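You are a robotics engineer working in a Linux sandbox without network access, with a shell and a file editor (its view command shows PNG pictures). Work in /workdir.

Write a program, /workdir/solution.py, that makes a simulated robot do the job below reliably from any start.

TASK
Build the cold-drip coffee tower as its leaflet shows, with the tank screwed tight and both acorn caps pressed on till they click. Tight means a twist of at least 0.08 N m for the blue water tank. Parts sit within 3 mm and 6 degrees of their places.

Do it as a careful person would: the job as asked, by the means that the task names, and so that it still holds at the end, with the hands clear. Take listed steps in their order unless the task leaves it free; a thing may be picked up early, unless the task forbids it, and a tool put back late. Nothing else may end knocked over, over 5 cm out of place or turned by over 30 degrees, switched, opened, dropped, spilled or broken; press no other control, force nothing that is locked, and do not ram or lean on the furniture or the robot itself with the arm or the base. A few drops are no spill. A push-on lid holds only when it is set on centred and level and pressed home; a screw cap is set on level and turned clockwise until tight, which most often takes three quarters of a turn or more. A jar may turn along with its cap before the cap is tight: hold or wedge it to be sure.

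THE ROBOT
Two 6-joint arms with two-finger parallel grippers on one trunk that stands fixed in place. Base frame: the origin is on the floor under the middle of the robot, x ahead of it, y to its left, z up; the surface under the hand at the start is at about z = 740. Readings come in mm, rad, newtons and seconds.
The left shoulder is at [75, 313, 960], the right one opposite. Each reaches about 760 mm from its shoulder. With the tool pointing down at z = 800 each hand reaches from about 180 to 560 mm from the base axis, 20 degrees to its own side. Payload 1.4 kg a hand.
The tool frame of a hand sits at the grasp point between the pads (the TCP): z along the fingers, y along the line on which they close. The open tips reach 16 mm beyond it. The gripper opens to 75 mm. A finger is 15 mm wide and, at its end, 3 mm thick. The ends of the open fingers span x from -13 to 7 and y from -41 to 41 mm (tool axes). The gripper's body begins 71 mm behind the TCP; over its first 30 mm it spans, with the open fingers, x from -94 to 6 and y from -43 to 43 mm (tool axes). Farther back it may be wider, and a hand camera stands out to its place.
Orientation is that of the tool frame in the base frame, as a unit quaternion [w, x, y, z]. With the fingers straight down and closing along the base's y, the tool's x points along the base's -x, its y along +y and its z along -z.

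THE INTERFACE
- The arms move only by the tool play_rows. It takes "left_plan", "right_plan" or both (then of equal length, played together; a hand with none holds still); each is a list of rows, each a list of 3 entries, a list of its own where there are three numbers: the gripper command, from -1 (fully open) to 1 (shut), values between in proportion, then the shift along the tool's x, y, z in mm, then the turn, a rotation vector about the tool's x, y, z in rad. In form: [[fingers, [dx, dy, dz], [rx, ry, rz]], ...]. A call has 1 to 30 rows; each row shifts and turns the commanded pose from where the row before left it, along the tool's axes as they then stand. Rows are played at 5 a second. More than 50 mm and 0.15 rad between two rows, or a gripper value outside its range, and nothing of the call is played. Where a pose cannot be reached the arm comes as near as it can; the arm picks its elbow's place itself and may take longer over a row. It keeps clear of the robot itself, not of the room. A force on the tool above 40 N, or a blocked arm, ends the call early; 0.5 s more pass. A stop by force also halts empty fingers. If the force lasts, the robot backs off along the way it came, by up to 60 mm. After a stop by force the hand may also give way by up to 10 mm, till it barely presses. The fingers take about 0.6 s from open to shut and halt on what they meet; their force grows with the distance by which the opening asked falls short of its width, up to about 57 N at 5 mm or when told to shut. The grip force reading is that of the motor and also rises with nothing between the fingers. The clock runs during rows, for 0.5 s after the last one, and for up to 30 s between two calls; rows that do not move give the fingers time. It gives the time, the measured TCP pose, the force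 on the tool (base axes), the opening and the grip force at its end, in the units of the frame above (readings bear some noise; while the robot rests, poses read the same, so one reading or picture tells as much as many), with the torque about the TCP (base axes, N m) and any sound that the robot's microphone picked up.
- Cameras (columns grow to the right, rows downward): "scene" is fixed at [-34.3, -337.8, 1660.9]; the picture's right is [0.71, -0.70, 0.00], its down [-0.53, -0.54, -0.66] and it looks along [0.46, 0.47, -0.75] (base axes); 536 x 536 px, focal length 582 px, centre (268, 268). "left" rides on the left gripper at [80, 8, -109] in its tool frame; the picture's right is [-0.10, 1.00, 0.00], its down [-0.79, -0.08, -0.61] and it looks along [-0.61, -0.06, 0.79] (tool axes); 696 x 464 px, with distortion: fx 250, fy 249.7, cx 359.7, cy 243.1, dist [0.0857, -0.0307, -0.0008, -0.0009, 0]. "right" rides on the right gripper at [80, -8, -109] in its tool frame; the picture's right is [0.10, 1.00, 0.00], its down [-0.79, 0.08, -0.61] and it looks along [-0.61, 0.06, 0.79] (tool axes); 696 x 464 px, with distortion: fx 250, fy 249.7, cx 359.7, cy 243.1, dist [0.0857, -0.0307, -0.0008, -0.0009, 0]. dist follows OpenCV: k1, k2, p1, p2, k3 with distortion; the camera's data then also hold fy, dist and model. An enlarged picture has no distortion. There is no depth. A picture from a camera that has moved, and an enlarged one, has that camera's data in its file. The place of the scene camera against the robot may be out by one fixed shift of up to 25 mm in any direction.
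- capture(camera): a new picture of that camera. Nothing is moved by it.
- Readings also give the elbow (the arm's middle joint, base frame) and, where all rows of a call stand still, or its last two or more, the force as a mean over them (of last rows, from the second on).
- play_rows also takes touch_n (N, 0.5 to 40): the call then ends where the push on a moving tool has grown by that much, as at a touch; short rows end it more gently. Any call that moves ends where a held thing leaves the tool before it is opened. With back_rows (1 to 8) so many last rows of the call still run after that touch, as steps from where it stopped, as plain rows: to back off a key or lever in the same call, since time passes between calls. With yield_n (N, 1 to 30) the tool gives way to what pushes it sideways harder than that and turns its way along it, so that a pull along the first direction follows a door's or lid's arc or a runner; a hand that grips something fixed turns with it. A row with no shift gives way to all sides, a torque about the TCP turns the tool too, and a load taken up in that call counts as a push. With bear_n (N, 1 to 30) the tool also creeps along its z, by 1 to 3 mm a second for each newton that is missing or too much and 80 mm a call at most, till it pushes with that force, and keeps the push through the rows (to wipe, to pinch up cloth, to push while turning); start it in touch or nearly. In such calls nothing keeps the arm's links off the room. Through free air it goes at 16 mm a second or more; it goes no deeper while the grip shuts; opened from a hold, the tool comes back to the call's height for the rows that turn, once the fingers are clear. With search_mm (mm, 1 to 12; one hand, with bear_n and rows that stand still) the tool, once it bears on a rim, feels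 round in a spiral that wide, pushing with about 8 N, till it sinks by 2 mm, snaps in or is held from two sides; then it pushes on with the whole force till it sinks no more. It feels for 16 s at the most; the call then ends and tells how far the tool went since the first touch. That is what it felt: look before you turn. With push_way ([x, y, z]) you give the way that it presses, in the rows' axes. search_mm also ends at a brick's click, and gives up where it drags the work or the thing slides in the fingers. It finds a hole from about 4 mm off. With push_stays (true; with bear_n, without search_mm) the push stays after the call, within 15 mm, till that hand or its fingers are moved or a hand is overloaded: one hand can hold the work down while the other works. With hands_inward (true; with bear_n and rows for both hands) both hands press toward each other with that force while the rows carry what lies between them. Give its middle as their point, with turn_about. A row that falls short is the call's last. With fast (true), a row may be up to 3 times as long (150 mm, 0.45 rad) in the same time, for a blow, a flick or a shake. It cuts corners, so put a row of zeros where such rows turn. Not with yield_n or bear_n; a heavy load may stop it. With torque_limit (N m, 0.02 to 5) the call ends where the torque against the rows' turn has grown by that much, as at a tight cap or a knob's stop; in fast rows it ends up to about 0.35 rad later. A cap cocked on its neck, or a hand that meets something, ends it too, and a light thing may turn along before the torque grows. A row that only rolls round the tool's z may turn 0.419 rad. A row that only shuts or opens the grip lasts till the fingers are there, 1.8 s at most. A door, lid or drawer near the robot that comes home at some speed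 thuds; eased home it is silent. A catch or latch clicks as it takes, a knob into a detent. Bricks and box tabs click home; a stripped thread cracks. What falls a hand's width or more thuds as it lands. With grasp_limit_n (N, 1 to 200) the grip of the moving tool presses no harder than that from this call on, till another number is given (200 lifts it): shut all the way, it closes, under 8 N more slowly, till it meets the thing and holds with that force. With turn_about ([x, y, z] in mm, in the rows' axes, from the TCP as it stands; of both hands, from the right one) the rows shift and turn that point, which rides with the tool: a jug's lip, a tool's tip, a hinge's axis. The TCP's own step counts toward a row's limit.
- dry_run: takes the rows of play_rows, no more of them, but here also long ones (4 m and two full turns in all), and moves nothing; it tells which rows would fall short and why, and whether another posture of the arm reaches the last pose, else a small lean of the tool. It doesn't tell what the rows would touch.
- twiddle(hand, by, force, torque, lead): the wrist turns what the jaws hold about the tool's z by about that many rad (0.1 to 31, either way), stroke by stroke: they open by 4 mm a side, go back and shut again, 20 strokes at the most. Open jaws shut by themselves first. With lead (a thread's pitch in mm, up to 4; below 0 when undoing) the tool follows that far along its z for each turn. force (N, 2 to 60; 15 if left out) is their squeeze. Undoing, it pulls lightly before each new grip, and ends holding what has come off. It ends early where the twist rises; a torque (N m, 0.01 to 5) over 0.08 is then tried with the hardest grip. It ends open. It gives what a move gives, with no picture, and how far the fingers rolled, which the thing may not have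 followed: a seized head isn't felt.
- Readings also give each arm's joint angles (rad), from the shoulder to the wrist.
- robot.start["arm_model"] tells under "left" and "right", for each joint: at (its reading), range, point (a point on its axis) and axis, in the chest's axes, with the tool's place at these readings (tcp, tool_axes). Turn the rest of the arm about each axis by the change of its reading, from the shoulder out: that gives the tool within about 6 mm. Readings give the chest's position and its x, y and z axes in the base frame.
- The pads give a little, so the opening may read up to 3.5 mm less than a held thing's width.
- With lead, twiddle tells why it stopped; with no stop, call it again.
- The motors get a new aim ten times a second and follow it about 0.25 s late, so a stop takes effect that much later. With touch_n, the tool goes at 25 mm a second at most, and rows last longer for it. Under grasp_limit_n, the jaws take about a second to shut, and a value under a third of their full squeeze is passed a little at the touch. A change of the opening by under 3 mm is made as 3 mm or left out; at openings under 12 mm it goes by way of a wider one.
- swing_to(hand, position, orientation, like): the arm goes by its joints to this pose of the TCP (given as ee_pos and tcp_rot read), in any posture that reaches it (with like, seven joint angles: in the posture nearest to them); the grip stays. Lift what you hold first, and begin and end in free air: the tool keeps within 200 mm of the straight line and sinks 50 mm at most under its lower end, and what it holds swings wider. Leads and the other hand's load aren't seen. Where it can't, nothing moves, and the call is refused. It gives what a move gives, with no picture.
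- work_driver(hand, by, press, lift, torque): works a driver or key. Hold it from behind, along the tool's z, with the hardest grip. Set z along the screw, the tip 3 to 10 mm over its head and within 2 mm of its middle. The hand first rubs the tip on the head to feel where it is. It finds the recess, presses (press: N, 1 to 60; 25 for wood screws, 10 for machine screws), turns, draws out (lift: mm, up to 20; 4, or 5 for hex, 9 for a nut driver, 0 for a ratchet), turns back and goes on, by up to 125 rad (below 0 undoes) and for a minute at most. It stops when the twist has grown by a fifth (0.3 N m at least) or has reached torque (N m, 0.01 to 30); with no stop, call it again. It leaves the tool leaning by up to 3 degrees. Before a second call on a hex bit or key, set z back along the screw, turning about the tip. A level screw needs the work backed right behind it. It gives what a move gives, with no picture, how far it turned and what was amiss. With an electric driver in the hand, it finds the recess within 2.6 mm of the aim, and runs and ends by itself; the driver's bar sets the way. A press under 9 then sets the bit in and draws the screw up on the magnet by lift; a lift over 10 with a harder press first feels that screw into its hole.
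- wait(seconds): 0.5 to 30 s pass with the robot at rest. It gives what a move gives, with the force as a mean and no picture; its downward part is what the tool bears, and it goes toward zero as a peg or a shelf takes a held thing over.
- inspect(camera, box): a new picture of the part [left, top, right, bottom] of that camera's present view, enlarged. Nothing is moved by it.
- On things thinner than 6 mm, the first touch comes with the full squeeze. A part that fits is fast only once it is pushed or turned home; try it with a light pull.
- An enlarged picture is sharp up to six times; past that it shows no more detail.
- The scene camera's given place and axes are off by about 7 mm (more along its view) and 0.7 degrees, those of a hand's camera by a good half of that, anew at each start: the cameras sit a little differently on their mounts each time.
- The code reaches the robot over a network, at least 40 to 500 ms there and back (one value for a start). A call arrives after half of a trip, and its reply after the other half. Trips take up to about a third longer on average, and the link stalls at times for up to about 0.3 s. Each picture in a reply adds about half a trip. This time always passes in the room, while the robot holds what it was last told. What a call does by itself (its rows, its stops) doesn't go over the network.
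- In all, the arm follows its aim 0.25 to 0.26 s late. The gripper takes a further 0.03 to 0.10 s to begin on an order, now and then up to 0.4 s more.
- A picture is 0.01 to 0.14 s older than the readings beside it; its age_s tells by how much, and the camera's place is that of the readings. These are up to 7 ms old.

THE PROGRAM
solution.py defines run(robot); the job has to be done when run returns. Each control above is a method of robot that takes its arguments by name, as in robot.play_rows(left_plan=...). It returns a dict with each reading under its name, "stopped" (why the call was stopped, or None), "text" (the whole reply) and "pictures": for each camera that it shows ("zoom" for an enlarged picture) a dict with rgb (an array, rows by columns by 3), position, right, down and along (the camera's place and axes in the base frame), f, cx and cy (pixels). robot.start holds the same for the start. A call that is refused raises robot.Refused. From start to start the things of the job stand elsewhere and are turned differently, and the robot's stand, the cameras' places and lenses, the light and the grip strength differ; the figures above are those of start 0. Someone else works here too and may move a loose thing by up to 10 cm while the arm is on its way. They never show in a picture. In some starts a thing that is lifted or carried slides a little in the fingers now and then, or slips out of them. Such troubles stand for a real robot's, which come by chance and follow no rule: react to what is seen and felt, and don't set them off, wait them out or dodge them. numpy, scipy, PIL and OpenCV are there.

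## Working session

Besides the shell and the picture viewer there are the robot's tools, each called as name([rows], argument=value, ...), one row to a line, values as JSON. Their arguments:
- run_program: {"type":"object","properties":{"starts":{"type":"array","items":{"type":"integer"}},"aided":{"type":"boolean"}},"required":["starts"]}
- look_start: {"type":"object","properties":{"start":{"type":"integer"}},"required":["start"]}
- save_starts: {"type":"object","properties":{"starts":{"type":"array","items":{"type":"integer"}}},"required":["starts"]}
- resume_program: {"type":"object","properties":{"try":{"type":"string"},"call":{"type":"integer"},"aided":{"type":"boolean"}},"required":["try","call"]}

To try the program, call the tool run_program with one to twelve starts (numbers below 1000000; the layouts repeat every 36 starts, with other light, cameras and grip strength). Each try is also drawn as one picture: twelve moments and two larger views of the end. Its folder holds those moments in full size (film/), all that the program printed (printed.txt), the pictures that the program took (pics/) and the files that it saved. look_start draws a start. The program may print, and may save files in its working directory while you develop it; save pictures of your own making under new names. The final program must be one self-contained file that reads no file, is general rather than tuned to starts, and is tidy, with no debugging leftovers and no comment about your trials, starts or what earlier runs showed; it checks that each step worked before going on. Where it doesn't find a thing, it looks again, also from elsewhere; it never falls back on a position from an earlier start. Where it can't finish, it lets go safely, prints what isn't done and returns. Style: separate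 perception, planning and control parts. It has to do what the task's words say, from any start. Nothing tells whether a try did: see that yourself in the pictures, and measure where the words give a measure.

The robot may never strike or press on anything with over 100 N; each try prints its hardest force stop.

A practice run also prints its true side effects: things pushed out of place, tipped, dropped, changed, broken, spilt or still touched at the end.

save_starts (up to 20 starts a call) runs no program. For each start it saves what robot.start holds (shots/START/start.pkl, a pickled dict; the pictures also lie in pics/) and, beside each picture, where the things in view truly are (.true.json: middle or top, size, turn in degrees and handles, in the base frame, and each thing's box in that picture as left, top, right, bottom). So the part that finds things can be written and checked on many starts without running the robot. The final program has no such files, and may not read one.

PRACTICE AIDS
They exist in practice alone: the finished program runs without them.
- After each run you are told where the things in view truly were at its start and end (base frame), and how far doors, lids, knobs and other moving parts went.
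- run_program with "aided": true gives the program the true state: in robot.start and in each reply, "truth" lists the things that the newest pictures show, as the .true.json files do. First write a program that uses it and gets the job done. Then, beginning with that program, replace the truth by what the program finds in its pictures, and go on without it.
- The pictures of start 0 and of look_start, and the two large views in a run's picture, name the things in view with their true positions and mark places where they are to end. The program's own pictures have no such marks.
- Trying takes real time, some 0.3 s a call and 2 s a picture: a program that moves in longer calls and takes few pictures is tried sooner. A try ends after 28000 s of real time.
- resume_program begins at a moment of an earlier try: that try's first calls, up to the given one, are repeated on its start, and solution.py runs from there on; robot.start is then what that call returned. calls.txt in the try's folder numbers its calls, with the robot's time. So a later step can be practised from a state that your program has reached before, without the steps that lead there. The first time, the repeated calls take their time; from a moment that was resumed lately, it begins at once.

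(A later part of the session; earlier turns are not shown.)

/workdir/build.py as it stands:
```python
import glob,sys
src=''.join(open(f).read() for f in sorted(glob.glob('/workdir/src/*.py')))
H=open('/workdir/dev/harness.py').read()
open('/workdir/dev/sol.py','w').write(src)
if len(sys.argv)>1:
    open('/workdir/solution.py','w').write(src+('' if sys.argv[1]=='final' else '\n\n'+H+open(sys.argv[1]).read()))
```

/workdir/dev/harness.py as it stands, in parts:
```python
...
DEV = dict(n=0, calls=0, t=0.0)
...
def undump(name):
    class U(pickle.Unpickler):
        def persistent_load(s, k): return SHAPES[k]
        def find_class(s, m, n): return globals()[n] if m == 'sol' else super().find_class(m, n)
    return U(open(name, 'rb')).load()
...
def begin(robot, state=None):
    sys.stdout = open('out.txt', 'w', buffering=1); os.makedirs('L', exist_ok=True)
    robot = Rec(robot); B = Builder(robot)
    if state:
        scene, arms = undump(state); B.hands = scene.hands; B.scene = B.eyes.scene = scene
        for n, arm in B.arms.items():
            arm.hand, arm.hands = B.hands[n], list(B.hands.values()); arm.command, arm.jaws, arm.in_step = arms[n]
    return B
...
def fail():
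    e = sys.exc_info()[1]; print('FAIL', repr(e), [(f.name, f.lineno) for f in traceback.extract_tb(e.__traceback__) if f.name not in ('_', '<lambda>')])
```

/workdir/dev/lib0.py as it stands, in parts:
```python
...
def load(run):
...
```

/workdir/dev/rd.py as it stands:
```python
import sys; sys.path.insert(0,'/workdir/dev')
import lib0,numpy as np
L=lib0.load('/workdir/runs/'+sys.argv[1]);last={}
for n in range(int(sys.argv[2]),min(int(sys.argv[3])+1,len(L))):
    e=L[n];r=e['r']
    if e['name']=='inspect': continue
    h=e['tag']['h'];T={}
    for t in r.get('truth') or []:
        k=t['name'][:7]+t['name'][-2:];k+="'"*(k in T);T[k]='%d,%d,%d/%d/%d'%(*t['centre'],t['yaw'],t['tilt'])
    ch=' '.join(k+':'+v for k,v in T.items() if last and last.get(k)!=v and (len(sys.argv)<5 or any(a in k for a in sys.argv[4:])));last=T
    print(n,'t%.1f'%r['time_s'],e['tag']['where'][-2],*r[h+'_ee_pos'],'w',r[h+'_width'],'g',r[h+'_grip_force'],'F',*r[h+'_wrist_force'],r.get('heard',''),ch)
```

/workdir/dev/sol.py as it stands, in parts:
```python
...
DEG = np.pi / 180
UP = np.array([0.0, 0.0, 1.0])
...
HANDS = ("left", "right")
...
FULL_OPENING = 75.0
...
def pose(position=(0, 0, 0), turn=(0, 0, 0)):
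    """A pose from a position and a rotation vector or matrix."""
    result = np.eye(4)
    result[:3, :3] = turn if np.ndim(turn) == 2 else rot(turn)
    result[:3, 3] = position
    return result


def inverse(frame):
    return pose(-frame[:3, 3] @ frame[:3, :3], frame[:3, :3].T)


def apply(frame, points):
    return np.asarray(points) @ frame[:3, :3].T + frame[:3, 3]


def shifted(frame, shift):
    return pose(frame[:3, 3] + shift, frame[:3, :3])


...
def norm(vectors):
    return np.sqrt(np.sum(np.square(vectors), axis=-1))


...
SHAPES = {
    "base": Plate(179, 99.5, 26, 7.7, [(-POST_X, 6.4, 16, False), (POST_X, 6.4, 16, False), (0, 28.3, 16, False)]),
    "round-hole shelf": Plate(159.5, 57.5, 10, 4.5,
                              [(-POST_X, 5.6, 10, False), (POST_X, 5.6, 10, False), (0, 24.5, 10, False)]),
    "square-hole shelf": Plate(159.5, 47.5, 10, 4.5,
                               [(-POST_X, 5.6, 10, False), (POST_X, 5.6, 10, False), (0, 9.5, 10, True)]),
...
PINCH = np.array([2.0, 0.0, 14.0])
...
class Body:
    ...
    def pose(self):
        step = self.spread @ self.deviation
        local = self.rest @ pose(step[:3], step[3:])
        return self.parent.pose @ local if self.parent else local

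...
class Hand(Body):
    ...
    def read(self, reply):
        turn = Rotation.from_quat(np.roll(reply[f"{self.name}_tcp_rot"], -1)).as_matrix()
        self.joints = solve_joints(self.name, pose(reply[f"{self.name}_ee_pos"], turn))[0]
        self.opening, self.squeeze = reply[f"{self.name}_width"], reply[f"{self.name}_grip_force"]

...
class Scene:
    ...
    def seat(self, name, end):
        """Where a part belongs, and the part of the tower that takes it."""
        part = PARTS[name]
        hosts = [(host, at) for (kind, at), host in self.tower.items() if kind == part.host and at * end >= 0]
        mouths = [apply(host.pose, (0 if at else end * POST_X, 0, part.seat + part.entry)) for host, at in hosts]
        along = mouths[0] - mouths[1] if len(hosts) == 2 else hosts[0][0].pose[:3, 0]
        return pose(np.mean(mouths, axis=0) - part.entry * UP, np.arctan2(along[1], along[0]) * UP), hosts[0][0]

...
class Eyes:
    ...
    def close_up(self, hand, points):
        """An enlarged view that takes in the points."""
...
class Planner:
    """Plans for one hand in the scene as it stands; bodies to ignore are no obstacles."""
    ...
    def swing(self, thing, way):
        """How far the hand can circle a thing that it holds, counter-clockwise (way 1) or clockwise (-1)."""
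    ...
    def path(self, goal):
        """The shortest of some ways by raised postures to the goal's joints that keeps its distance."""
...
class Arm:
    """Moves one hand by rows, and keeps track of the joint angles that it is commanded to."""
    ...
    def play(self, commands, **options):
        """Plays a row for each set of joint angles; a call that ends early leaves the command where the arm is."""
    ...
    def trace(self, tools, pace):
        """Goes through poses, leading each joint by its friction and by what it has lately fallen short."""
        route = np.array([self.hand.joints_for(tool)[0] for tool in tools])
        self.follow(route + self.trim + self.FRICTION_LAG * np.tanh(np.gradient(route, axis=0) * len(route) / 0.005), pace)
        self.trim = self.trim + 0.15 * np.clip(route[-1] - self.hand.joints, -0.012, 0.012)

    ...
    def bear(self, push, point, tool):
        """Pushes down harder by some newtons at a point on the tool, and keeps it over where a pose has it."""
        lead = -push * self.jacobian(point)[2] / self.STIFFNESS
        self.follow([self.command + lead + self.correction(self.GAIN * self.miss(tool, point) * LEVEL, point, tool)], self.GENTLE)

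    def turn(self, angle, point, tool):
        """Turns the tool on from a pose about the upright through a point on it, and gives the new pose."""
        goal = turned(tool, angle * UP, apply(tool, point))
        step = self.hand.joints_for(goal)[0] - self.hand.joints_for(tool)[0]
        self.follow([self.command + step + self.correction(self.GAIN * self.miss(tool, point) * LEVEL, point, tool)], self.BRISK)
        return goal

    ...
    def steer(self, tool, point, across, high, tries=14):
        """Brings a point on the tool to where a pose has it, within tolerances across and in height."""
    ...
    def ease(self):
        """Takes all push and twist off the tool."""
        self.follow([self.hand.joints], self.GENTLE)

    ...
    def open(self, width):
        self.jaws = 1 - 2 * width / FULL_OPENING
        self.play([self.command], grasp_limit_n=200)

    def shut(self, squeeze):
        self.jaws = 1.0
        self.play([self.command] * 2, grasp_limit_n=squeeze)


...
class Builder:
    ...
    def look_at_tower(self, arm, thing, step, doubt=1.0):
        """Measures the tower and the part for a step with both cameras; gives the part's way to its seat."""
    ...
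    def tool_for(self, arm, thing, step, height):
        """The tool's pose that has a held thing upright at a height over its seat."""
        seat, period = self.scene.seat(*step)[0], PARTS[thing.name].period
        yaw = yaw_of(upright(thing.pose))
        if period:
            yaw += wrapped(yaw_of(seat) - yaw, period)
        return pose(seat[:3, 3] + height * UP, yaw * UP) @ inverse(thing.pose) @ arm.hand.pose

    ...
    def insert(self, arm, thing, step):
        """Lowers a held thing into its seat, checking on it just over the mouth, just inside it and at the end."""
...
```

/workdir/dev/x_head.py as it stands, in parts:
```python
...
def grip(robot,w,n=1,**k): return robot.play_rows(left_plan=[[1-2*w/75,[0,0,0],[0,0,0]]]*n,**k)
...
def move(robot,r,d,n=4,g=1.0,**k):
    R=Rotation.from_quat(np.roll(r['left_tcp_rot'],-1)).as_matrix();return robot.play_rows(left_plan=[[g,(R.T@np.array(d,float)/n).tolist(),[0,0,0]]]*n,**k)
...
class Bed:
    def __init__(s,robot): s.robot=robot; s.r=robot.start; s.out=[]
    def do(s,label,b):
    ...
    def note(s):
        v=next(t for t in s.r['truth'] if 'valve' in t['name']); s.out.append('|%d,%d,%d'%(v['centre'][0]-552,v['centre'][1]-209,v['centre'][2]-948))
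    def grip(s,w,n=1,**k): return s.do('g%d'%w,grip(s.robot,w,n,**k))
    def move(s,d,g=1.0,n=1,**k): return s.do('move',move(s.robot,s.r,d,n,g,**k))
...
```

resume_program(try="023_start17", call=808, aided=true)

```text
start 17: the program ran to its end; ended at 1303 s after 14 calls; force stops 0; side effects: tower cap1 on the floor; tower tank is still touched; tower tank does not stay where it was left; tower top does not stay where it was left; tower valve does not stay where it was left; picture: runs/032_start17/film.png
truly, at the start (base frame, mm): tower base middle [552.0, 209.0, 753.0], turned -73.0 degrees; cork pad middle [428.0, 612.0, 756.0], turned -80.0 degrees; small carafe middle [421.0, 496.0, 770.0], turned -73.0 degrees; carafe funnel middle [453.0, 409.0, 750.0], turned -67.0 degrees; two-pin post middle [671.0, 154.0, 809.0], turned -84.0 degrees; two-pin post middle [677.0, 94.0, 809.0], turned -84.0 degrees; round-hole shelf middle [602.0, 418.0, 757.0], turned -73.0 degrees; brass collar middle [428.0, 320.0, 747.0], turned -86.0 degrees; amber brew cup middle [428.0, 209.0, 770.0], turned -87.0 degrees; stemmed filter middle [412.0, 119.0, 765.0], turned -94.0 degrees; drip dish middle [427.0, 38.0, 747.0], turned -83.0 degrees; socket post middle [683.0, 34.0, 798.0], turned -84.0 degrees; socket post middle [690.0, -26.0, 798.0], turned -84.0 degrees; square-hole shelf middle [691.0, 445.0, 757.0], turned -73.0 degrees; drip valve middle [546.0, 40.0, 772.0], turned -109.0 degrees; tank lid middle [506.0, -183.0, 752.0], turned -53.0 degrees
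truly, at the end (base frame, mm): tower base middle [552.0, 209.0, 753.0], turned -73.0 degrees; cork pad middle [552.0, 208.0, 754.0], turned -104.0 degrees; small carafe middle [551.0, 208.0, 789.0], turned -110.0 degrees; carafe funnel middle [552.0, 208.0, 821.0], turned -92.0 degrees; two-pin post middle [532.0, 271.0, 813.0], turned -72.0 degrees; two-pin post middle [570.0, 149.0, 813.0], turned -84.0 degrees; round-hole shelf middle [551.0, 210.0, 855.0], turned -73.0 degrees; brass collar middle [551.0, 210.0, 861.0], turned -98.0 degrees; amber brew cup middle [551.0, 210.0, 874.0], turned -88.0 degrees; drip dish middle [551.0, 210.0, 906.0], turned -60.0 degrees; socket post middle [522.0, 269.0, 916.0], turned -71.0 degrees; socket post middle [579.0, 154.0, 913.0], turned -49.0 degrees; square-hole shelf middle [540.0, 208.0, 955.0], turned -67.0 degrees; drip valve middle [541.0, 208.0, 953.0], turned -68.0 degrees; tank lid middle [506.0, -183.0, 752.0], turned -53.0 degrees; acorn cap middle [512.0, 266.0, 969.0], turned -32.0 degrees

 w54.7 |0,-1,0 |0,0,0 |3,0,0 g75:13/26
before t1301.4 549.4 209.5 1021.8 w 54.7 g 15.9   squar:555,209,951/-73/0 drip :555,209,948/-75/1
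g75 t1302.8 550.5 209.4 1021.0 w 74.7 g 0.1   squar:540,208,955/-67/12 drip :540,208,953/-68/10
[0.5, 0.3, 2.9] [0.01, 0.07, -0.02]
```

```bash
cd /workdir && python3 - <<'EOF'
import sys; sys.path.insert(0,'dev')
import lib0,numpy as np,re
def sh(e): return next((t for t in e['r'].get('truth') or [] if 'square' in t['name']),None)
for s in (7,13,14,17,0,3,4,6,11,18):
    L=lib0.load('runs/023_start%d'%s); out=[];c0=None
    for n,e in enumerate(L):
        if e['name']=='play_rows' and e['tag'] and 'screw_tight' in e['tag'].get('where',[]):
            w=e['tag']['where']
            if c0 is None: c0=np.array(sh(L[n-20])['centre'] if sh(L[n-20]) else sh(L[n-10])['centre'])
            if w[-2]=='open' and sh(L[n-1]): out.append('%d,%d'%tuple((sh(L[n-1])['centre']-c0)[:2]))
    t=open('runs/023_start%d/out.txt'%s).read()
    print(s,' | '.join(out[:12]), re.findall(r'press (\w+ \d+) N',t))
EOF
```

```text
7 0,0 | -3,1 | -2,0 ['True 18', 'False 33']
13 2,-2 | 2,-2 | 1,-2 | 2,-3 ['True 15', 'False 33']
14 -1,0 ['True 15', 'False 33']
17 -2,0 ['True 18', 'False 33']
0 0,0 | -2,1 | -1,0 | -1,1 | -4,2 | -3,2 | -2,1 | -2,1 | -1,1 | -1,2 | -1,0 | -3,0 ['True 12', 'False 33']
3 -1,1 | -1,0 | -1,0 | -1,0 | -1,0 | -1,0 | -2,0 | -2,0 | -2,0 | -3,0 | -2,0 | -6,1 ['True 18', 'False 33']
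4 0,0 | -1,0 | -1,0 | -1,0 | -1,0 | -1,0 | -1,0 | -1,0 | -1,0 | -1,0 | -1,0 | -5,10 ['True 15', 'False 33']
6 0,0 | 0,0 | 0,0 | -1,0 | -1,0 | -1,0 | -1,0 | -1,0 | -1,0 | 0,0 | -1,-1 | -1,0 ['True 12', 'False 33']
11 -3,0 | -4,0 | -4,1 | -2,1 | -4,1 | -2,1 | -3,1 | -1,1 | -3,1 | -2,0 | -3,0 | -2,0 ['True 15', 'False 33']
18 0,0 | 0,0 | 0,-1 | 0,-2 | 0,-2 | 0,-2 | 1,-3 | 0,-3 | 0,-3 | -1,-2 | 0,-3 | -1,-3 ['True 15', 'False 33']
```

```bash
cd /workdir && cat >> dev/x_head.py <<'EOF'
def disp(b):
    v=next(t for t in b.r['truth'] if 'valve' in t['name']); return np.array(v['centre'])-(552,209,948)
EOF
echo 0 > tmp/counter && cat dev/x_head.py > solution.py && cat >> solution.py <<'EOF'
def trial(b,k):
    rng=np.random.default_rng(k); b.grip(0,2,grasp_limit_n=1); b.grip(75)
    for i in range(20):
        a=rng.uniform(-0.5,0.5)+np.pi*i; d=np.array([7*np.cos(a),7*np.sin(a),-3]); b.out.append('\n'*(i%5==0))
        b.grip(0,2,grasp_limit_n=12); b.move(d); b.note(); total=d.copy()
        for _ in range(8):
            e=disp(b)*(1,1,0)
            if not e.any(): break
            b.move(-1.2*e); total-=1.2*e
        b.note(); b.grip(75); b.move(-total,-1.0)
EOF
```

```text
(no output)
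```

resume_program(try="023_start17", call=808, aided=true)

```text
start 17: the program ran to its end; ended at 1315 s after 24 calls; force stops 0; side effects: none; picture: runs/033_start17/film.png
truly, at the start (base frame, mm): tower base middle [552.0, 209.0, 753.0], turned -73.0 degrees; cork pad middle [428.0, 612.0, 756.0], turned -80.0 degrees; small carafe middle [421.0, 496.0, 770.0], turned -73.0 degrees; carafe funnel middle [453.0, 409.0, 750.0], turned -67.0 degrees; two-pin post middle [671.0, 154.0, 809.0], turned -84.0 degrees; two-pin post middle [677.0, 94.0, 809.0], turned -84.0 degrees; round-hole shelf middle [602.0, 418.0, 757.0], turned -73.0 degrees; brass collar middle [428.0, 320.0, 747.0], turned -86.0 degrees; amber brew cup middle [428.0, 209.0, 770.0], turned -87.0 degrees; stemmed filter middle [412.0, 119.0, 765.0], turned -94.0 degrees; drip dish middle [427.0, 38.0, 747.0], turned -83.0 degrees; socket post middle [683.0, 34.0, 798.0], turned -84.0 degrees; socket post middle [690.0, -26.0, 798.0], turned -84.0 degrees; square-hole shelf middle [691.0, 445.0, 757.0], turned -73.0 degrees; drip valve middle [546.0, 40.0, 772.0], turned -109.0 degrees; tank lid middle [506.0, -183.0, 752.0], turned -53.0 degrees
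truly, at the end (base frame, mm): tower base middle [551.0, 209.0, 753.0], turned -73.0 degrees; cork pad middle [552.0, 209.0, 754.0], turned -103.0 degrees; small carafe middle [552.0, 209.0, 789.0], turned -110.0 degrees; carafe funnel middle [552.0, 209.0, 821.0], turned -91.0 degrees; two-pin post middle [529.0, 268.0, 814.0], turned -84.0 degrees; two-pin post middle [566.0, 146.0, 814.0], turned -88.0 degrees; round-hole shelf middle [544.0, 206.0, 855.0], turned -73.0 degrees; brass collar middle [544.0, 205.0, 861.0], turned -106.0 degrees; amber brew cup middle [542.0, 205.0, 874.0], turned -99.0 degrees; drip dish middle [539.0, 204.0, 906.0], turned -66.0 degrees; socket post middle [696.0, 128.0, 1005.0], turned 29.0 degrees; socket post middle [763.0, 238.0, 823.0], turned 126.0 degrees; square-hole shelf middle [721.0, 194.0, 976.0], turned 36.0 degrees; drip valve middle [719.0, 196.0, 976.0], turned 33.0 degrees; tank lid middle [506.0, -183.0, 752.0], turned -53.0 degrees; acorn cap middle [663.0, 169.0, 998.0], turned -77.0 degrees

 |3,0,0 |0,0,0  |-1,0,0 |0,0,0  |3,-1,0 |0,0,0 g75:80/189
before t1312.4 547.0 209.4 1019.9 w 55.5 g 8.4   squar:552,209,951/-73/0 drip :552,209,948/-75/1
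g75 t1314.6 545.9 209.7 1020.6 w 74.5 g 0.1 thud  squar:650,223,975/-153/26 drip :650,223,976/-151/27
[3.5, 0.3, 3.6] [0.0, 0.04, -0.04]
```

```bash
cd /workdir && echo 0 > tmp/counter && cat dev/x_head.py > solution.py && cat >> solution.py <<'EOF'
def trial(b,k):
    rng=np.random.default_rng(k); b.grip(0,2,grasp_limit_n=1); b.grip(66)
    for i in range(40):
        a=rng.uniform(-1.5,1.5)+np.pi*i; d=np.array([7*np.cos(a),7*np.sin(a),rng.uniform(-8,4)]); b.out.append('\n'*(i%8==0))
        for _ in range(4):
            r=b.grip(0,3,grasp_limit_n=(1,3)[k])
            if r['left_width']<57: break
        b.move(d); b.move(-0.3*d); b.note(); b.out.append('w%.1f'%b.r['left_width']); b.grip(66); b.move(-0.7*d,1-2*66/75)
EOF
```

```text
(no output)
```

resume_program(try="023_start17", call=808, aided=true)

```text
start 17: the program ran to its end; ended at 1313 s after 21 calls; force stops 0; side effects: tower upper0 on the floor; tower top on the floor; tower valve on the floor; tower tank on the floor; picture: runs/034_start17/film.png
truly, at the start (base frame, mm): tower base middle [552.0, 209.0, 753.0], turned -73.0 degrees; cork pad middle [428.0, 612.0, 756.0], turned -80.0 degrees; small carafe middle [421.0, 496.0, 770.0], turned -73.0 degrees; carafe funnel middle [453.0, 409.0, 750.0], turned -67.0 degrees; two-pin post middle [671.0, 154.0, 809.0], turned -84.0 degrees; two-pin post middle [677.0, 94.0, 809.0], turned -84.0 degrees; round-hole shelf middle [602.0, 418.0, 757.0], turned -73.0 degrees; brass collar middle [428.0, 320.0, 747.0], turned -86.0 degrees; amber brew cup middle [428.0, 209.0, 770.0], turned -87.0 degrees; stemmed filter middle [412.0, 119.0, 765.0], turned -94.0 degrees; drip dish middle [427.0, 38.0, 747.0], turned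 -83.0 degrees; socket post middle [683.0, 34.0, 798.0], turned -84.0 degrees; socket post middle [690.0, -26.0, 798.0], turned -84.0 degrees; square-hole shelf middle [691.0, 445.0, 757.0], turned -73.0 degrees; drip valve middle [546.0, 40.0, 772.0], turned -109.0 degrees; tank lid middle [506.0, -183.0, 752.0], turned -53.0 degrees
truly, at the end (base frame, mm): tower base middle [552.0, 209.0, 753.0], turned -73.0 degrees; cork pad middle [552.0, 208.0, 754.0], turned -104.0 degrees; small carafe middle [552.0, 210.0, 789.0], turned -115.0 degrees; carafe funnel middle [552.0, 210.0, 821.0], turned -100.0 degrees; two-pin post middle [533.0, 270.0, 813.0], turned -72.0 degrees; two-pin post middle [571.0, 147.0, 813.0], turned -85.0 degrees; round-hole shelf middle [552.0, 209.0, 855.0], turned -73.0 degrees; brass collar middle [552.0, 209.0, 860.0], turned -98.0 degrees; amber brew cup middle [552.0, 209.0, 874.0], turned -88.0 degrees; drip dish middle [552.0, 209.0, 905.0], turned -58.0 degrees; socket post middle [183.0, 231.0, 657.0], turned -51.0 degrees; socket post middle [572.0, 148.0, 913.0], turned -58.0 degrees; square-hole shelf middle [250.0, 235.0, 622.0], turned -7.0 degrees; drip valve middle [306.0, 248.0, 579.0], turned -148.0 degrees; tank lid middle [506.0, -183.0, 752.0], turned -53.0 degrees; acorn cap middle [228.0, 242.0, 684.0], turned -1.0 degrees

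 |3,0,0 w55.5  |0,0,0 w55.7  |1,0,0 w55.5  |-3,-1,0 w55.9 g66:156/277
before t1311.6 543.7 208.6 1015.0 w 55.9 g 0.9   squar:549,208,951/-73/1 drip :549,208,948/-75/1
g66 t1312.8 544.2 207.8 1016.0 w 65.9 g 0.1   squar:314,247,809/177/155 drip :315,246,811/176/156
[-1.0, 1.4, -0.1] [0.0, -0.05, -0.04]
```

```bash
cd /workdir && cat >> dev/harness.py <<'EOF'
def begin_at(robot, run, look, call, hand='left', jaws=1.0):
    robot.start['pictures'] = {h: robot.capture(camera=h)['pictures'][h] for h in HANDS}
    B = begin(robot); L = lib0.load('/workdir/runs/' + run)
    scene = undump('/workdir/runs/%s/L/%03d.pkl' % (run, look))[0]; B.hands = scene.hands; B.scene = B.eyes.scene = scene
    for n, arm in B.arms.items():
        arm.hand, arm.hands = B.hands[n], list(B.hands.values()); arm.hand.read(robot.start)
        arm.command = next((e['tag']['before'] for e in L[call + 1:] if e['name'] != 'inspect' and e['tag']['h'] == n), arm.hand.joints)
    B.arms[hand].jaws = jaws
    return B
def truth(name): return next((t for t in DEV['truth'] if name in t['name']), None)
EOF
cat > dev/t2.py <<'EOF'
def run(robot):
    B = begin_at(robot, '023_start17', 126, 808); arm = B.arms['left']; step = DEV['step'] = ('tank', 0); tank = B.scene.tower[step]
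    try:
        arm.shut(1)
        planner = Planner(B.scene, arm.hand, [tank])
        first, last = planner.swing(tank, 1), planner.swing(tank, -1)
        middle = shifted(B.tool_for(arm, tank, step, 0), -B.scene.seat(*step)[0][:3, 3]); foot = inverse(middle)[:3, 3]
        print(first / DEG, last / DEG); where = tank.position
        for stroke in range(9):
            s = truth('square') if stroke else None
            arm.open(FULL_OPENING); t = truth('square')
            print('OPEN', stroke, DEV['calls'], s and s['centre'], t['centre'], arm.heard)
            if t['tilt'] > 3: return
            arm.trace([pose(where, swing * UP) @ middle for swing in np.linspace(last, first, 20)], Arm.BRISK)
            arm.steer(pose(where, first * UP) @ middle, PINCH, 1.2, 2.0)
            arm.shut(12)
            tool = pose(where, first * UP) @ middle; arm.bear(3, foot, tool)
            for _ in range(7): tool = arm.turn((last - first) / 7, foot, tool)
    except Exception: fail()
EOF
python3 build.py dev/t2.py
```

```text
(no output)
```

resume_program(try="023_start17", call=808, aided=true)

```text
start 17: the program ran to its end; ended at 1555 s after 132 calls; force stops 0; side effects: none; picture: runs/035_start17/film.png
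truly, at the start (base frame, mm): tower base middle [552.0, 209.0, 753.0], turned -73.0 degrees; cork pad middle [428.0, 612.0, 756.0], turned -80.0 degrees; small carafe middle [421.0, 496.0, 770.0], turned -73.0 degrees; carafe funnel middle [453.0, 409.0, 750.0], turned -67.0 degrees; two-pin post middle [671.0, 154.0, 809.0], turned -84.0 degrees; two-pin post middle [677.0, 94.0, 809.0], turned -84.0 degrees; round-hole shelf middle [602.0, 418.0, 757.0], turned -73.0 degrees; brass collar middle [428.0, 320.0, 747.0], turned -86.0 degrees; amber brew cup middle [428.0, 209.0, 770.0], turned -87.0 degrees; stemmed filter middle [412.0, 119.0, 765.0], turned -94.0 degrees; drip dish middle [427.0, 38.0, 747.0], turned -83.0 degrees; socket post middle [683.0, 34.0, 798.0], turned -84.0 degrees; socket post middle [690.0, -26.0, 798.0], turned -84.0 degrees; square-hole shelf middle [691.0, 445.0, 757.0], turned -73.0 degrees; drip valve middle [546.0, 40.0, 772.0], turned -109.0 degrees; tank lid middle [506.0, -183.0, 752.0], turned -53.0 degrees
truly, at the end (base frame, mm): tower base middle [552.0, 209.0, 753.0], turned -73.0 degrees; cork pad middle [552.0, 208.0, 754.0], turned -104.0 degrees; small carafe middle [551.0, 208.0, 789.0], turned -110.0 degrees; carafe funnel middle [552.0, 208.0, 821.0], turned -92.0 degrees; two-pin post middle [533.0, 270.0, 813.0], turned -36.0 degrees; two-pin post middle [571.0, 148.0, 813.0], turned -86.0 degrees; round-hole shelf middle [552.0, 209.0, 855.0], turned -73.0 degrees; brass collar middle [553.0, 209.0, 860.0], turned -107.0 degrees; amber brew cup middle [553.0, 209.0, 874.0], turned -85.0 degrees; drip dish middle [554.0, 209.0, 905.0], turned -48.0 degrees; socket post middle [533.0, 270.0, 912.0],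 turned -70.0 degrees; socket post middle [570.0, 148.0, 912.0], turned -81.0 degrees; square-hole shelf middle [552.0, 209.0, 951.0], turned -73.0 degrees; drip valve middle [552.0, 210.0, 948.0], turned -73.0 degrees; tank lid middle [506.0, -183.0, 752.0], turned -53.0 degrees; acorn cap middle [533.0, 270.0, 966.0], turned -30.0 degrees
```

```bash
cd /workdir && grep -v "steer" runs/035_start17/out.txt | cut -c1-160 | head -30
```

```text
   shut left 55.5 tilt 34 head -34 hand moved [-0.1  0.4  0.3 -0.  -0.1  0. ]
69.99999999999999 -20.0
OPEN 0 2 None [552.0, 209.0, 951.0] 
   TEXT 7 None ['heard: thud, thud']
   shut left 0.2 tilt 34 head 36 hand moved [-0.8 -0.  -1.5  0.2 -0.3  0. ]
OPEN 1 16 [552.0, 209.0, 951.0] [552.0, 209.0, 951.0] thud, thud
   shut left 0.0 tilt 33 head 36 hand moved [ 1.2 -0.5  2.3 -0.   0.2  0.1]
OPEN 2 29 [552.0, 209.0, 951.0] [552.0, 209.0, 951.0] thud, thud
   shut left 0.7 tilt 34 head 35 hand moved [-2.7  0.7 -4.   0.3 -0.8 -0.3]
OPEN 3 42 [552.0, 209.0, 951.0] [552.0, 209.0, 951.0] thud, thud
   shut left 0.2 tilt 34 head 36 hand moved [-2.7  0.8 -4.2  0.  -0.4  0.1]
OPEN 4 57 [552.0, 209.0, 951.0] [552.0, 209.0, 951.0] thud, thud
   shut left 0.6 tilt 34 head 35 hand moved [-2.1  0.5 -1.8  0.4 -0.2 -0.3]
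OPEN 5 71 [552.0, 209.0, 951.0] [552.0, 209.0, 951.0] thud, thud
   shut left 0.0 tilt 34 head 35 hand moved [-2.4  0.9 -5.1  0.4 -0.3 -0.3]
OPEN 6 84 [552.0, 209.0, 951.0] [552.0, 209.0, 951.0] thud, thud
   shut left 0.0 tilt 34 head 36 hand moved [ 0.6  1.4  0.1 -0.3  0.   0.1]
OPEN 7 102 [552.0, 209.0, 951.0] [552.0, 209.0, 951.0] thud, thud
   shut left 0.0 tilt 34 head 35 hand moved [-2.4  0.6 -2.7  0.2 -0.2 -0.1]
OPEN 8 117 [552.0, 209.0, 951.0] [552.0, 209.0, 951.0] thud, thud
   shut left 0.0 tilt 34 head 35 hand moved [ 0.   0.2 -1.3  0.3 -0.1 -0.1]
```

```bash
cd /workdir && python3 dev/rd.py 035_start17 1 8 | cut -c1-330; ls runs/035_start17/film | head -20; head -5 runs/035_start17/out.txt
```

```text
1 t1281.9 shut 546.7 209.8 1019.1 w 55.5 g 5.5 F -7.5 1.3 -5.5  
2 t1283.3 open 546.9 209.8 1020.0 w 75.0 g 0.0 F -2.7 0.4 -1.9  socket st':571,148,912/-61/0 square-lf:552,209,951/-73/0 drip vave:552,209,948/-75/0
3 t1288.0 follow 551.1 200.1 1019.4 w 75.0 g 0.2 F -1.7 0.8 -1.7  
4 t1289.8 follow 551.4 201.9 1018.4 w 75.0 g 0.0 F 9.5 -4.4 3.8  
5 t1291.0 nudge 551.3 202.0 1018.2 w 75.0 g 0.1 F 5.5 -1.9 3.8  
6 t1292.2 nudge 551.5 202.8 1018.5 w 75.0 g 0.0 F -1.0 0.3 -1.5  
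7 t1298.1 shut 551.4 202.7 1020.2 w 0.2 g 0.2 F -0.7 0.7 -2.1 thud, thud two-pinst:533,270,813/-36/0 two-pinst':571,148,813/-86/0 round-hlf:552,209,855/-73/0 brass car:553,209,860/-107/0 amber bup:553,209,874/-85/0 drip dish:554,209,905/-48/0 socket st:533,270,912/-70/0 socket st':570,148,912/-81/0 drip vave:552,210,948/-73/0 ac
8 t1299.8 follow 547.1 204.2 1016.3 w 0.2 g 0.1 F 5.6 -2.0 3.5  
00_1277s.png
01_1277s.png
02_1347s.png
03_1347s.png
04_1347s.png
05_1418s.png
06_1418s.png
07_1493s.png
08_1493s.png
09_1493s.png
10_1555s.png
11_1555s.png
   shut left 55.5 tilt 34 head -34 hand moved [-0.1  0.4  0.3 -0.  -0.1  0. ]
69.99999999999999 -20.0
OPEN 0 2 None [552.0, 209.0, 951.0] 
   steer 3 True [ 0.1 -1.1 -0.2] rot [-0.   0.3  0.1]
   TEXT 7 None ['heard: thud, thud']
```

View /workdir/runs/023_start17/L/125.jpg

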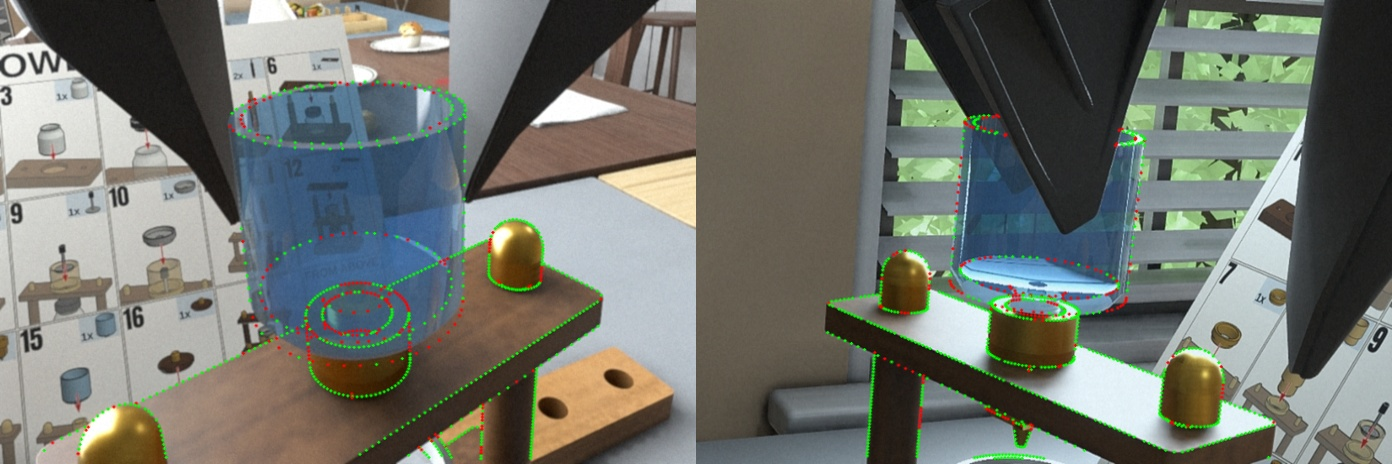

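```bash
cd /workdir && python3 - <<'EOF'
import sys; sys.path.insert(0,'dev')
import lib0
for s in (11,0):
    L=lib0.load('runs/023_start%d'%s)
    print(s,[n for n,e in enumerate(L) if e['name']=='play_rows' and 'screw_tight' in e['tag']['where'] and e['tag']['where'][-2]=='open'])
EOF
python3 - <<'EOF'
s=open('/workdir/dev/x_head.py').read()
s=s.replace("(v['centre'][0]-552,v['centre'][1]-209,v['centre'][2]-948)","tuple(np.array(v['centre'])-s.c0)").replace("np.array(v['centre'])-(552,209,948)","np.array(v['centre'])-b.c0")
s=s.replace("s.r=robot.start; s.out=[]","s.r=robot.start; s.out=[]; s.c0=np.array([*s.r['truth'][0]['centre'][:2],948])")
open('/workdir/dev/x_head.py','w').write(s)
EOF
echo 0 > tmp/counter && cat dev/x_head.py > solution.py && cat >> solution.py <<'EOF'
def trial(b,k):
    rng=np.random.default_rng(k); b.grip(75)
    for i in range(32):
        a=rng.uniform(-1.5,1.5)+np.pi*i; d=np.array([7*np.cos(a),7*np.sin(a),rng.uniform(-8,2)]); b.out.append('\n'*(i%16==0))
        b.grip(0,2,grasp_limit_n=12)
        b.move(d); b.move(-0.3*d); b.note(); b.grip(75); b.move(-0.7*d,-1.0)
EOF
```

```text
11 [780, 795, 811, 826, 842, 861, 878, 892, 909, 923, 938, 952, 967, 981, 996, 1009, 1019, 1029, 1039, 1049]
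0 [772, 791, 806, 824, 840, 855, 870, 885, 900, 915, 930, 942, 952, 962, 973, 984]
```

resume_program(try="023_start11", call=779, aided=true)

```text
start 11: the program ran to its end; ended at 1382 s after 161 calls; force stops 0; side effects: none; picture: runs/036_start11/film.png
truly, at the start (base frame, mm): tower base middle [489.0, 236.0, 753.0], turned -80.0 degrees; cork pad middle [335.0, 590.0, 756.0], turned -102.0 degrees; small carafe middle [411.0, 484.0, 770.0], turned -107.0 degrees; carafe funnel middle [447.0, 376.0, 750.0], turned -91.0 degrees; two-pin post middle [639.0, 146.0, 809.0], turned -93.0 degrees; two-pin post middle [636.0, 86.0, 809.0], turned -93.0 degrees; round-hole shelf middle [532.0, 468.0, 757.0], turned -100.0 degrees; brass collar middle [330.0, 331.0, 747.0], turned -103.0 degrees; amber brew cup middle [363.0, 213.0, 770.0], turned -105.0 degrees; stemmed filter middle [375.0, 134.0, 765.0], turned -86.0 degrees; drip dish middle [395.0, 37.0, 747.0], turned -99.0 degrees; socket post middle [633.0, 27.0, 798.0], turned -93.0 degrees; socket post middle [629.0, -33.0, 798.0], turned -93.0 degrees; square-hole shelf middle [624.0, 451.0, 757.0], turned -100.0 degrees; drip valve middle [487.0, 66.0, 772.0], turned -98.0 degrees; tank lid middle [421.0, -220.0, 752.0], turned -102.0 degrees
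truly, at the end (base frame, mm): tower base middle [489.0, 236.0, 753.0], turned -80.0 degrees; cork pad middle [488.0, 236.0, 754.0], turned -134.0 degrees; small carafe middle [489.0, 235.0, 789.0], turned -139.0 degrees; carafe funnel middle [489.0, 235.0, 821.0], turned -112.0 degrees; two-pin post middle [478.0, 299.0, 813.0], turned -85.0 degrees; two-pin post middle [501.0, 173.0, 813.0], turned -91.0 degrees; round-hole shelf middle [490.0, 235.0, 855.0], turned 100.0 degrees; brass collar middle [490.0, 235.0, 860.0], turned -131.0 degrees; amber brew cup middle [490.0, 235.0, 874.0], turned -118.0 degrees; stemmed filter middle [490.0, 236.0, 873.0], turned -67.0 degrees; drip dish middle [490.0, 236.0, 905.0], turned -71.0 degrees; socket post middle [479.0, 299.0, 912.0], turned -66.0 degrees; socket post middle [501.0, 172.0, 912.0], turned -77.0 degrees; square-hole shelf middle [490.0, 235.0, 951.0], turned -80.0 degrees; drip valve middle [491.0, 235.0, 948.0], turned -80.0 degrees; tank lid middle [421.0, -220.0, 752.0], turned -102.0 degrees

 |2,-1,0  |-1,-1,0  |2,-1,0  |-2,-1,0  |2,-1,0  |-1,-1,0  move:1/6 |6,0,0 g75:0/6  |0,-1,0  |1,1,0  |0,0,0  |3,-2,0  |-1,-1,0  |4,0,0  |0,-2,0  |2,2,0  |0,0,0 
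 |1,-1,0  |-2,0,0  |3,-1,0  |1,0,0  |3,0,0  |-1,0,0  |3,0,0  |0,0,0  |2,-2,0  |0,-1,0  |3,-1,0  |2,-1,0  |6,0,0  |2,-1,0  |7,-1,0  |2,0,0
```

```bash
cd /workdir && ls runs | tail -3
python3 - <<'EOF'
import sys; sys.path.insert(0,'dev')
import lib0,numpy as np
from scipy.spatial.transform import Rotation
# how far each carried part moved in the hand between the grip and the arrival over the tower (truth), and the grip's readings
for s in (7,13,14,17,6,4,0,3,11,18):
    L=lib0.load('runs/023_start%d'%s); out=[]; W=[]
    for n,e in enumerate(L):
        if e['name']=='play_rows' and e['tag']['where'][-3:-1]==['pick','shut']:
            h=e['tag']['h']; p=np.array(e['r'][h+'_ee_pos']); t=min(e['r']['truth'],key=lambda t:np.linalg.norm(p-t['centre']))
            W.append('%.1f'%e['r'][h+'_width'])
            if np.linalg.norm(p-t['centre'])>45: continue
            tilts=[]
            for f in L[n+1:]:
                if f['name']!='play_rows': continue
                if 'lower' in f['tag']['where'] or 'recover' in f['tag']['where']: break
                q=np.array(f['r'][h+'_ee_pos']); u=[u for u in f['r']['truth'] if u['name']==t['name'] and np.linalg.norm(q-u['centre'])<50]
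                if u: tilts.append(u[0]['tilt'])
            if tilts: out.append('%d'%max(tilts))
    print(s,'tilts',''.join(out),'widths',' '.join(W[:13]))
EOF
```

```text
034_start17
035_start17
036_start11
7 tilts 111211000112211 widths 53.6 53.6 44.0 17.0 17.0 57.4 55.1 55.1 50.7 10.7 49.6 17.0 17.0
13 tilts 11121100010211 widths 52.9 53.7 45.1 16.8 16.9 57.1 54.9 51.3 10.8 49.6 16.9 16.9 47.9
14 tilts 130221001011111 widths 52.9 53.6 53.6 43.9 16.9 16.9 57.2 55.3 50.8 11.0 50.9 16.9 16.9
17 tilts 11112101101111 widths 53.8 53.6 44.5 16.9 16.9 57.5 55.1 50.9 10.8 49.7 16.9 17.1 47.9
6 tilts 111111011011111 widths 53.5 54.0 44.5 17.0 17.0 57.2 55.0 50.5 10.8 50.5 17.0 16.8 47.8
4 tilts 1111114101022112 widths 53.6 53.3 44.8 16.6 16.6 57.4 54.8 51.1 10.7 50.7 17.0 17.0 17.0
0 tilts 111211011111111 widths 53.8 53.4 45.0 16.9 16.9 57.8 55.3 50.7 10.6 50.2 16.9 16.9 47.7
3 tilts 100211111011111 widths 53.7 53.7 45.0 17.1 17.1 57.6 54.6 51.3 10.8 49.8 17.1 17.1 47.7
11 tilts 111111111111111 widths 53.1 53.8 44.1 16.9 16.9 57.3 55.3 51.2 10.6 51.1 16.9 16.9 47.9
18 tilts 1111111111121111 widths 52.8 53.7 44.7 16.8 17.1 57.3 54.3 51.0 10.8 51.0 17.1 17.1 48.0
```

```bash
cd /workdir && python3 build.py && cat > dev/slides.py <<'EOF'
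# in-hand shifts of the held thing between looks, by start
import sys,glob,pickle,numpy as np; sys.path.insert(0,'/workdir/dev')
import sol; from sol import *
class U(pickle.Unpickler):
    def persistent_load(s,k): return SHAPES[k]
for st in sys.argv[2:]:
    prev=None;out=[]
    for f in sorted(glob.glob('/workdir/runs/%s_start%s/L/[0-9]*.pkl'%(sys.argv[1],st))):
        scene,hands,points,groups=U(open(f,'rb')).load(); t=groups[-1][-1]
        if isinstance(t.parent,Hand):
            loc=inverse(t.parent.pose)@t.pose
            if prev is not None:
                n+=1
                if n==2: d=loc@inverse(prev); out.append('%.1f'%norm(apply(d,PINCH)-PINCH))
            else: n=0
            prev=loc
        else: prev=None
    print(st,*out)
EOF
python3 dev/slides.py 023 7 13 14 17 6 4 0 3 11 18
```

```text
7 0.4 0.2 0.2 1.3 1.3 0.2 0.2 0.0 0.4 0.0 0.3 0.5 0.1 0.7 0.8 0.6 0.1
13 0.3 0.2 0.3 0.3 0.3 0.2 0.1 0.1 0.5 0.3 0.3 0.5 0.3 0.9 0.6 0.2 1.6
14 0.4 0.5 0.3 0.2 0.3 0.2 0.0 0.1 0.6 0.1 0.1 0.9 0.2 0.5 0.8 0.8 0.2 0.9
17 0.4 0.1 0.2 0.5 1.5 0.2 0.1 0.1 0.6 0.1 0.6 1.7 0.5 1.5 0.8 0.1 0.2
6 0.4 0.1 0.3 1.1 1.0 0.1 0.0 0.3 0.1 0.1 0.2 0.1 0.2 0.7 0.1 0.4 1.1 0.3
4 0.3 0.2 0.4 0.7 0.3 0.3 0.3 0.2 0.6 0.2 0.3 1.1 0.4 0.3 0.3 1.3 0.3 0.3
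0 0.6 0.0 0.2 2.7 2.1 0.3 0.1 0.1 0.5 0.1 0.5 1.3 0.2 1.5 0.3 0.2 0.5 0.1
3 0.5 0.3 0.5 1.2 1.7 0.1 0.0 0.3 0.5 0.1 1.1 0.1 0.4 0.3 1.4 0.3 1.0 4.7
11 0.6 0.0 0.2 0.2 1.4 0.1 0.5 0.1 0.4 0.0 0.3 0.7 0.2 0.9 0.4 0.2 0.7 0.4
18 0.4 0.2 0.2 0.7 1.5 0.1 0.1 0.0 0.2 0.3 0.7 0.5 0.5 0.3 1.2 0.3 0.1 0.3
```

```bash
cd /workdir && python3 - <<'EOF'
import sys; sys.path.insert(0,'dev')
import lib0,numpy as np
for s in (7,13,14,17,6,4,0,3,11,18):
    L=lib0.load('runs/023_start%d'%s); out=[];F=[]
    for n,e in enumerate(L):
        if e['name']=='play_rows' and e['tag']['h']=='left' and 'travel' in e['tag']['where']: F.append(np.linalg.norm(e['r']['left_wrist_force']))
        if e['name']=='play_rows' and e['tag']['where'][-3:-1]==['pick','shut']:
            h=e['tag']['h']; p=np.array(e['r'][h+'_ee_pos']); t=min(e['r']['truth'],key=lambda t:np.linalg.norm(p-t['centre']))
            if np.linalg.norm(p-t['centre'])>45: continue
            f=L[n+1]; q=np.array(f['r'][h+'_ee_pos']); u=min(f['r']['truth'],key=lambda u:np.linalg.norm(q-u['centre']))
            out.append('%.0f'%np.linalg.norm((np.array(u['centre'])-t['centre']-q+p)))
    print(s,'shift in the first lift',*out,' friction %.1f'%np.mean(F))
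EOF
```

```text
7 shift in the first lift 1 1 2 1 2 2 1 1 0 1 2 2 1 2 1  friction 3.6
13 shift in the first lift 1 1 1 1 2 2 1 1 1 1 3 3 4 2  friction 4.1
14 shift in the first lift 1 48 1 1 3 3 1 1 1 1 2 2 2 2 1 3  friction 3.9
17 shift in the first lift 2 1 2 1 2 2 1 1 1 2 2 2 2 1  friction 3.3
6 shift in the first lift 1 1 1 3 3 2 1 1 0 2 4 3 1 1 3  friction 4.0
4 shift in the first lift 2 1 1 3 2 2 2 1 1 2 3 1 2 1 1  friction 4.3
0 shift in the first lift 2 1 1 3 3 2 2 2 2 3 4 3 4 3 3  friction 4.5
3 shift in the first lift 1 1 1 2 2 2 2 2 1 1 2 2 2 1 2  friction 3.7
11 shift in the first lift 1 1 1 1 2 1 1 1 1 2 1 3 5 1 2  friction 3.7
18 shift in the first lift 2 1 2 2 2 2 2 2 2 1 4 2 3 3 3  friction 4.1
```

```bash
cd /workdir && cat > dev/t2.py <<'EOF'
def run(robot):
    B = begin_at(robot, '023_start17', 126, 808); arm = B.arms['left']; step = DEV['step'] = ('tank', 0); tank = B.scene.tower[step]
    try:
        planner = Planner(B.scene, arm.hand, [tank])
        first, last = planner.swing(tank, 1), planner.swing(tank, -1)
        middle = shifted(B.tool_for(arm, tank, step, 0), -B.scene.seat(*step)[0][:3, 3]); foot = inverse(middle)[:3, 3]
        where = tank.position; tool = pose(where) @ middle; arm.bear(3, foot, tool)
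        for _ in range(2): tool = arm.turn(last / 2, foot, tool)
        for stroke in range(9):
            arm.ease(); s = truth('square'); arm.shut(1)
            arm.open(FULL_OPENING); t = truth('square')
            print('OPEN', stroke, DEV['calls'], s and s['centre'], t['centre'], arm.heard)
            if t['tilt'] > 3 or arm.heard: return
            B.look_at_tower(arm, tank, step); where = tank.position
            arm.trace([pose(where, swing * UP) @ middle for swing in np.linspace(last, first, 20)], Arm.BRISK)
            arm.steer(pose(where, first * UP) @ middle, PINCH, 1.2, 2.0)
            arm.shut(12)
            if arm.heard: return
            tool = pose(where, first * UP) @ middle; arm.bear(3, foot, tool)
            for _ in range(6): tool = arm.turn((last - first) / 6, foot, tool)
    except Exception: fail()
EOF
python3 build.py dev/t2.py
```

```text
(no output)
```

resume_program(try="023_start17", call=808, aided=true)

```text
start 17: the program ran to its end; ended at 1309 s after 17 calls; force stops 0; side effects: tower tank is still touched; picture: runs/037_start17/film.png
truly, at the start (base frame, mm): tower base middle [552.0, 209.0, 753.0], turned -73.0 degrees; cork pad middle [428.0, 612.0, 756.0], turned -80.0 degrees; small carafe middle [421.0, 496.0, 770.0], turned -73.0 degrees; carafe funnel middle [453.0, 409.0, 750.0], turned -67.0 degrees; two-pin post middle [671.0, 154.0, 809.0], turned -84.0 degrees; two-pin post middle [677.0, 94.0, 809.0], turned -84.0 degrees; round-hole shelf middle [602.0, 418.0, 757.0], turned -73.0 degrees; brass collar middle [428.0, 320.0, 747.0], turned -86.0 degrees; amber brew cup middle [428.0, 209.0, 770.0], turned -87.0 degrees; stemmed filter middle [412.0, 119.0, 765.0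], turned -94.0 degrees; drip dish middle [427.0, 38.0, 747.0], turned -83.0 degrees; socket post middle [683.0, 34.0, 798.0], turned -84.0 degrees; socket post middle [690.0, -26.0, 798.0], turned -84.0 degrees; square-hole shelf middle [691.0, 445.0, 757.0], turned -73.0 degrees; drip valve middle [546.0, 40.0, 772.0], turned -109.0 degrees; tank lid middle [506.0, -183.0, 752.0], turned -53.0 degrees
truly, at the end (base frame, mm): tower base middle [552.0, 209.0, 753.0], turned -73.0 degrees; cork pad middle [552.0, 209.0, 754.0], turned -104.0 degrees; small carafe middle [552.0, 208.0, 789.0], turned -110.0 degrees; carafe funnel middle [552.0, 207.0, 821.0], turned -92.0 degrees; two-pin post middle [538.0, 271.0, 813.0], turned -88.0 degrees; two-pin post middle [575.0, 149.0, 813.0], turned -88.0 degrees; round-hole shelf middle [559.0, 211.0, 855.0], turned -73.0 degrees; brass collar middle [559.0, 211.0, 861.0], turned -110.0 degrees; amber brew cup middle [560.0, 212.0, 874.0], turned -120.0 degrees; drip dish middle [565.0, 212.0, 909.0], turned -81.0 degrees; socket post middle [550.0, 275.0, 913.0], turned -59.0 degrees; socket post middle [587.0, 152.0, 913.0], turned -62.0 degrees; square-hole shelf middle [575.0, 216.0, 950.0], turned -73.0 degrees; drip valve middle [575.0, 216.0, 947.0], turned -74.0 degrees; tank lid middle [506.0, -183.0, 752.0], turned -53.0 degrees; acorn cap middle [559.0, 278.0, 965.0], turned -20.0 degrees
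```

```bash
cd /workdir && grep -v "steer" runs/037_start17/out.txt | sed 's/ cpu.*off seat/ /; s/tilt.*//' | cut -c1-160 | head -40
```

```text
   shut left 55.5 
OPEN 0 6 [551.0, 209.0, 951.0] [552.0, 209.0, 951.0] 
  look 1 c8 t1290  [-0. -0.  6.] 
   TEXT 15 None ['heard: thud']
   shut left 0.0 
```

```bash
cd /workdir && python3 dev/rd.py 037_start17 9 16 square valve | cut -c1-200; ls runs/037_start17/film; python3 -c "
from PIL import Image; im=Image.open('runs/037_start17/film.png'); print(im.size)"
```

```text
9 t1297.3 follow 550.9 197.8 1019.5 w 75.0 g 0.1 F -5.3 2.1 -2.8  
10 t1299.0 follow 552.1 199.3 1018.0 w 75.0 g 0.0 F 4.2 -1.7 1.3  
11 t1300.1 nudge 551.8 199.3 1018.1 w 75.0 g 0.1 F 3.4 -1.5 0.6  
12 t1301.2 nudge 551.0 199.8 1017.5 w 75.0 g 0.1 F 5.6 -1.5 2.3  
13 t1302.3 nudge 549.4 200.6 1017.7 w 75.0 g 0.0 F 5.0 -2.3 2.2  
14 t1303.4 nudge 549.7 201.5 1017.8 w 75.0 g 0.0 F 3.1 -1.2 0.4  
15 t1309.2 shut 549.1 202.4 1021.4 w 0.0 g 40.8 F -0.2 -0.3 0.3 thud square-lf:575,216,950/-73/10
00_1277s.png
01_1277s.png
02_1277s.png
03_1277s.png
04_1277s.png
05_1277s.png
06_1309s.png
07_1309s.png
08_1309s.png
09_1309s.png
10_1309s.png
11_1309s.png
(1280, 1000)
```

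View /workdir/runs/037_start17/L/001.jpg

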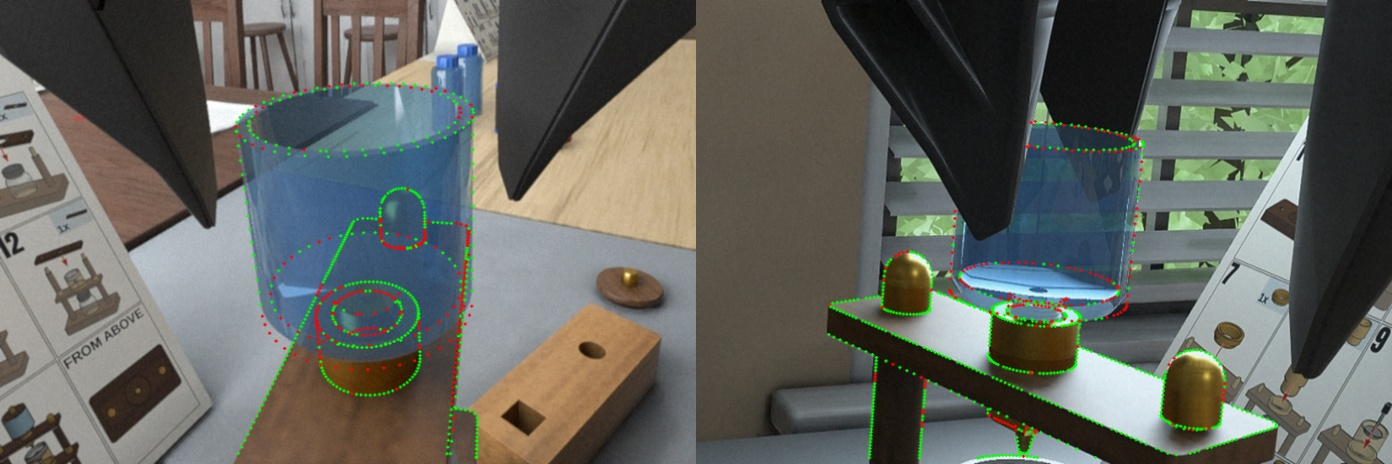

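```bash
cd /workdir && python3 - <<'EOF'
s=open('dev/t2.py').read()
s=s.replace("""            arm.shut(12)
""","""            ims = []
            for w in (66, 62, 58, 55, 52, 49):
                arm.jaws = 1 - 2 * w / 75; arm.play([arm.command]); t = truth('square')
                print('W', w, arm.hand.opening, arm.hand.squeeze, t['centre'], arm.heard, DEV['t'])
                pts = apply(tank.pose, tank.shape.skin)
                ims.append(np.hstack([cv2.resize(B.eyes.close_up(h, pts).image[::-1, ::-1, ::-1], (348, 232)) for h in B.hands.values()]))
            cv2.imwrite('steps.jpg', np.vstack([np.hstack(ims[i:i + 2]) for i in (0, 2, 4)])); return
""")
open('dev/t3.py','w').write(s)
EOF
python3 build.py dev/t3.py
```

```text
(no output)
```

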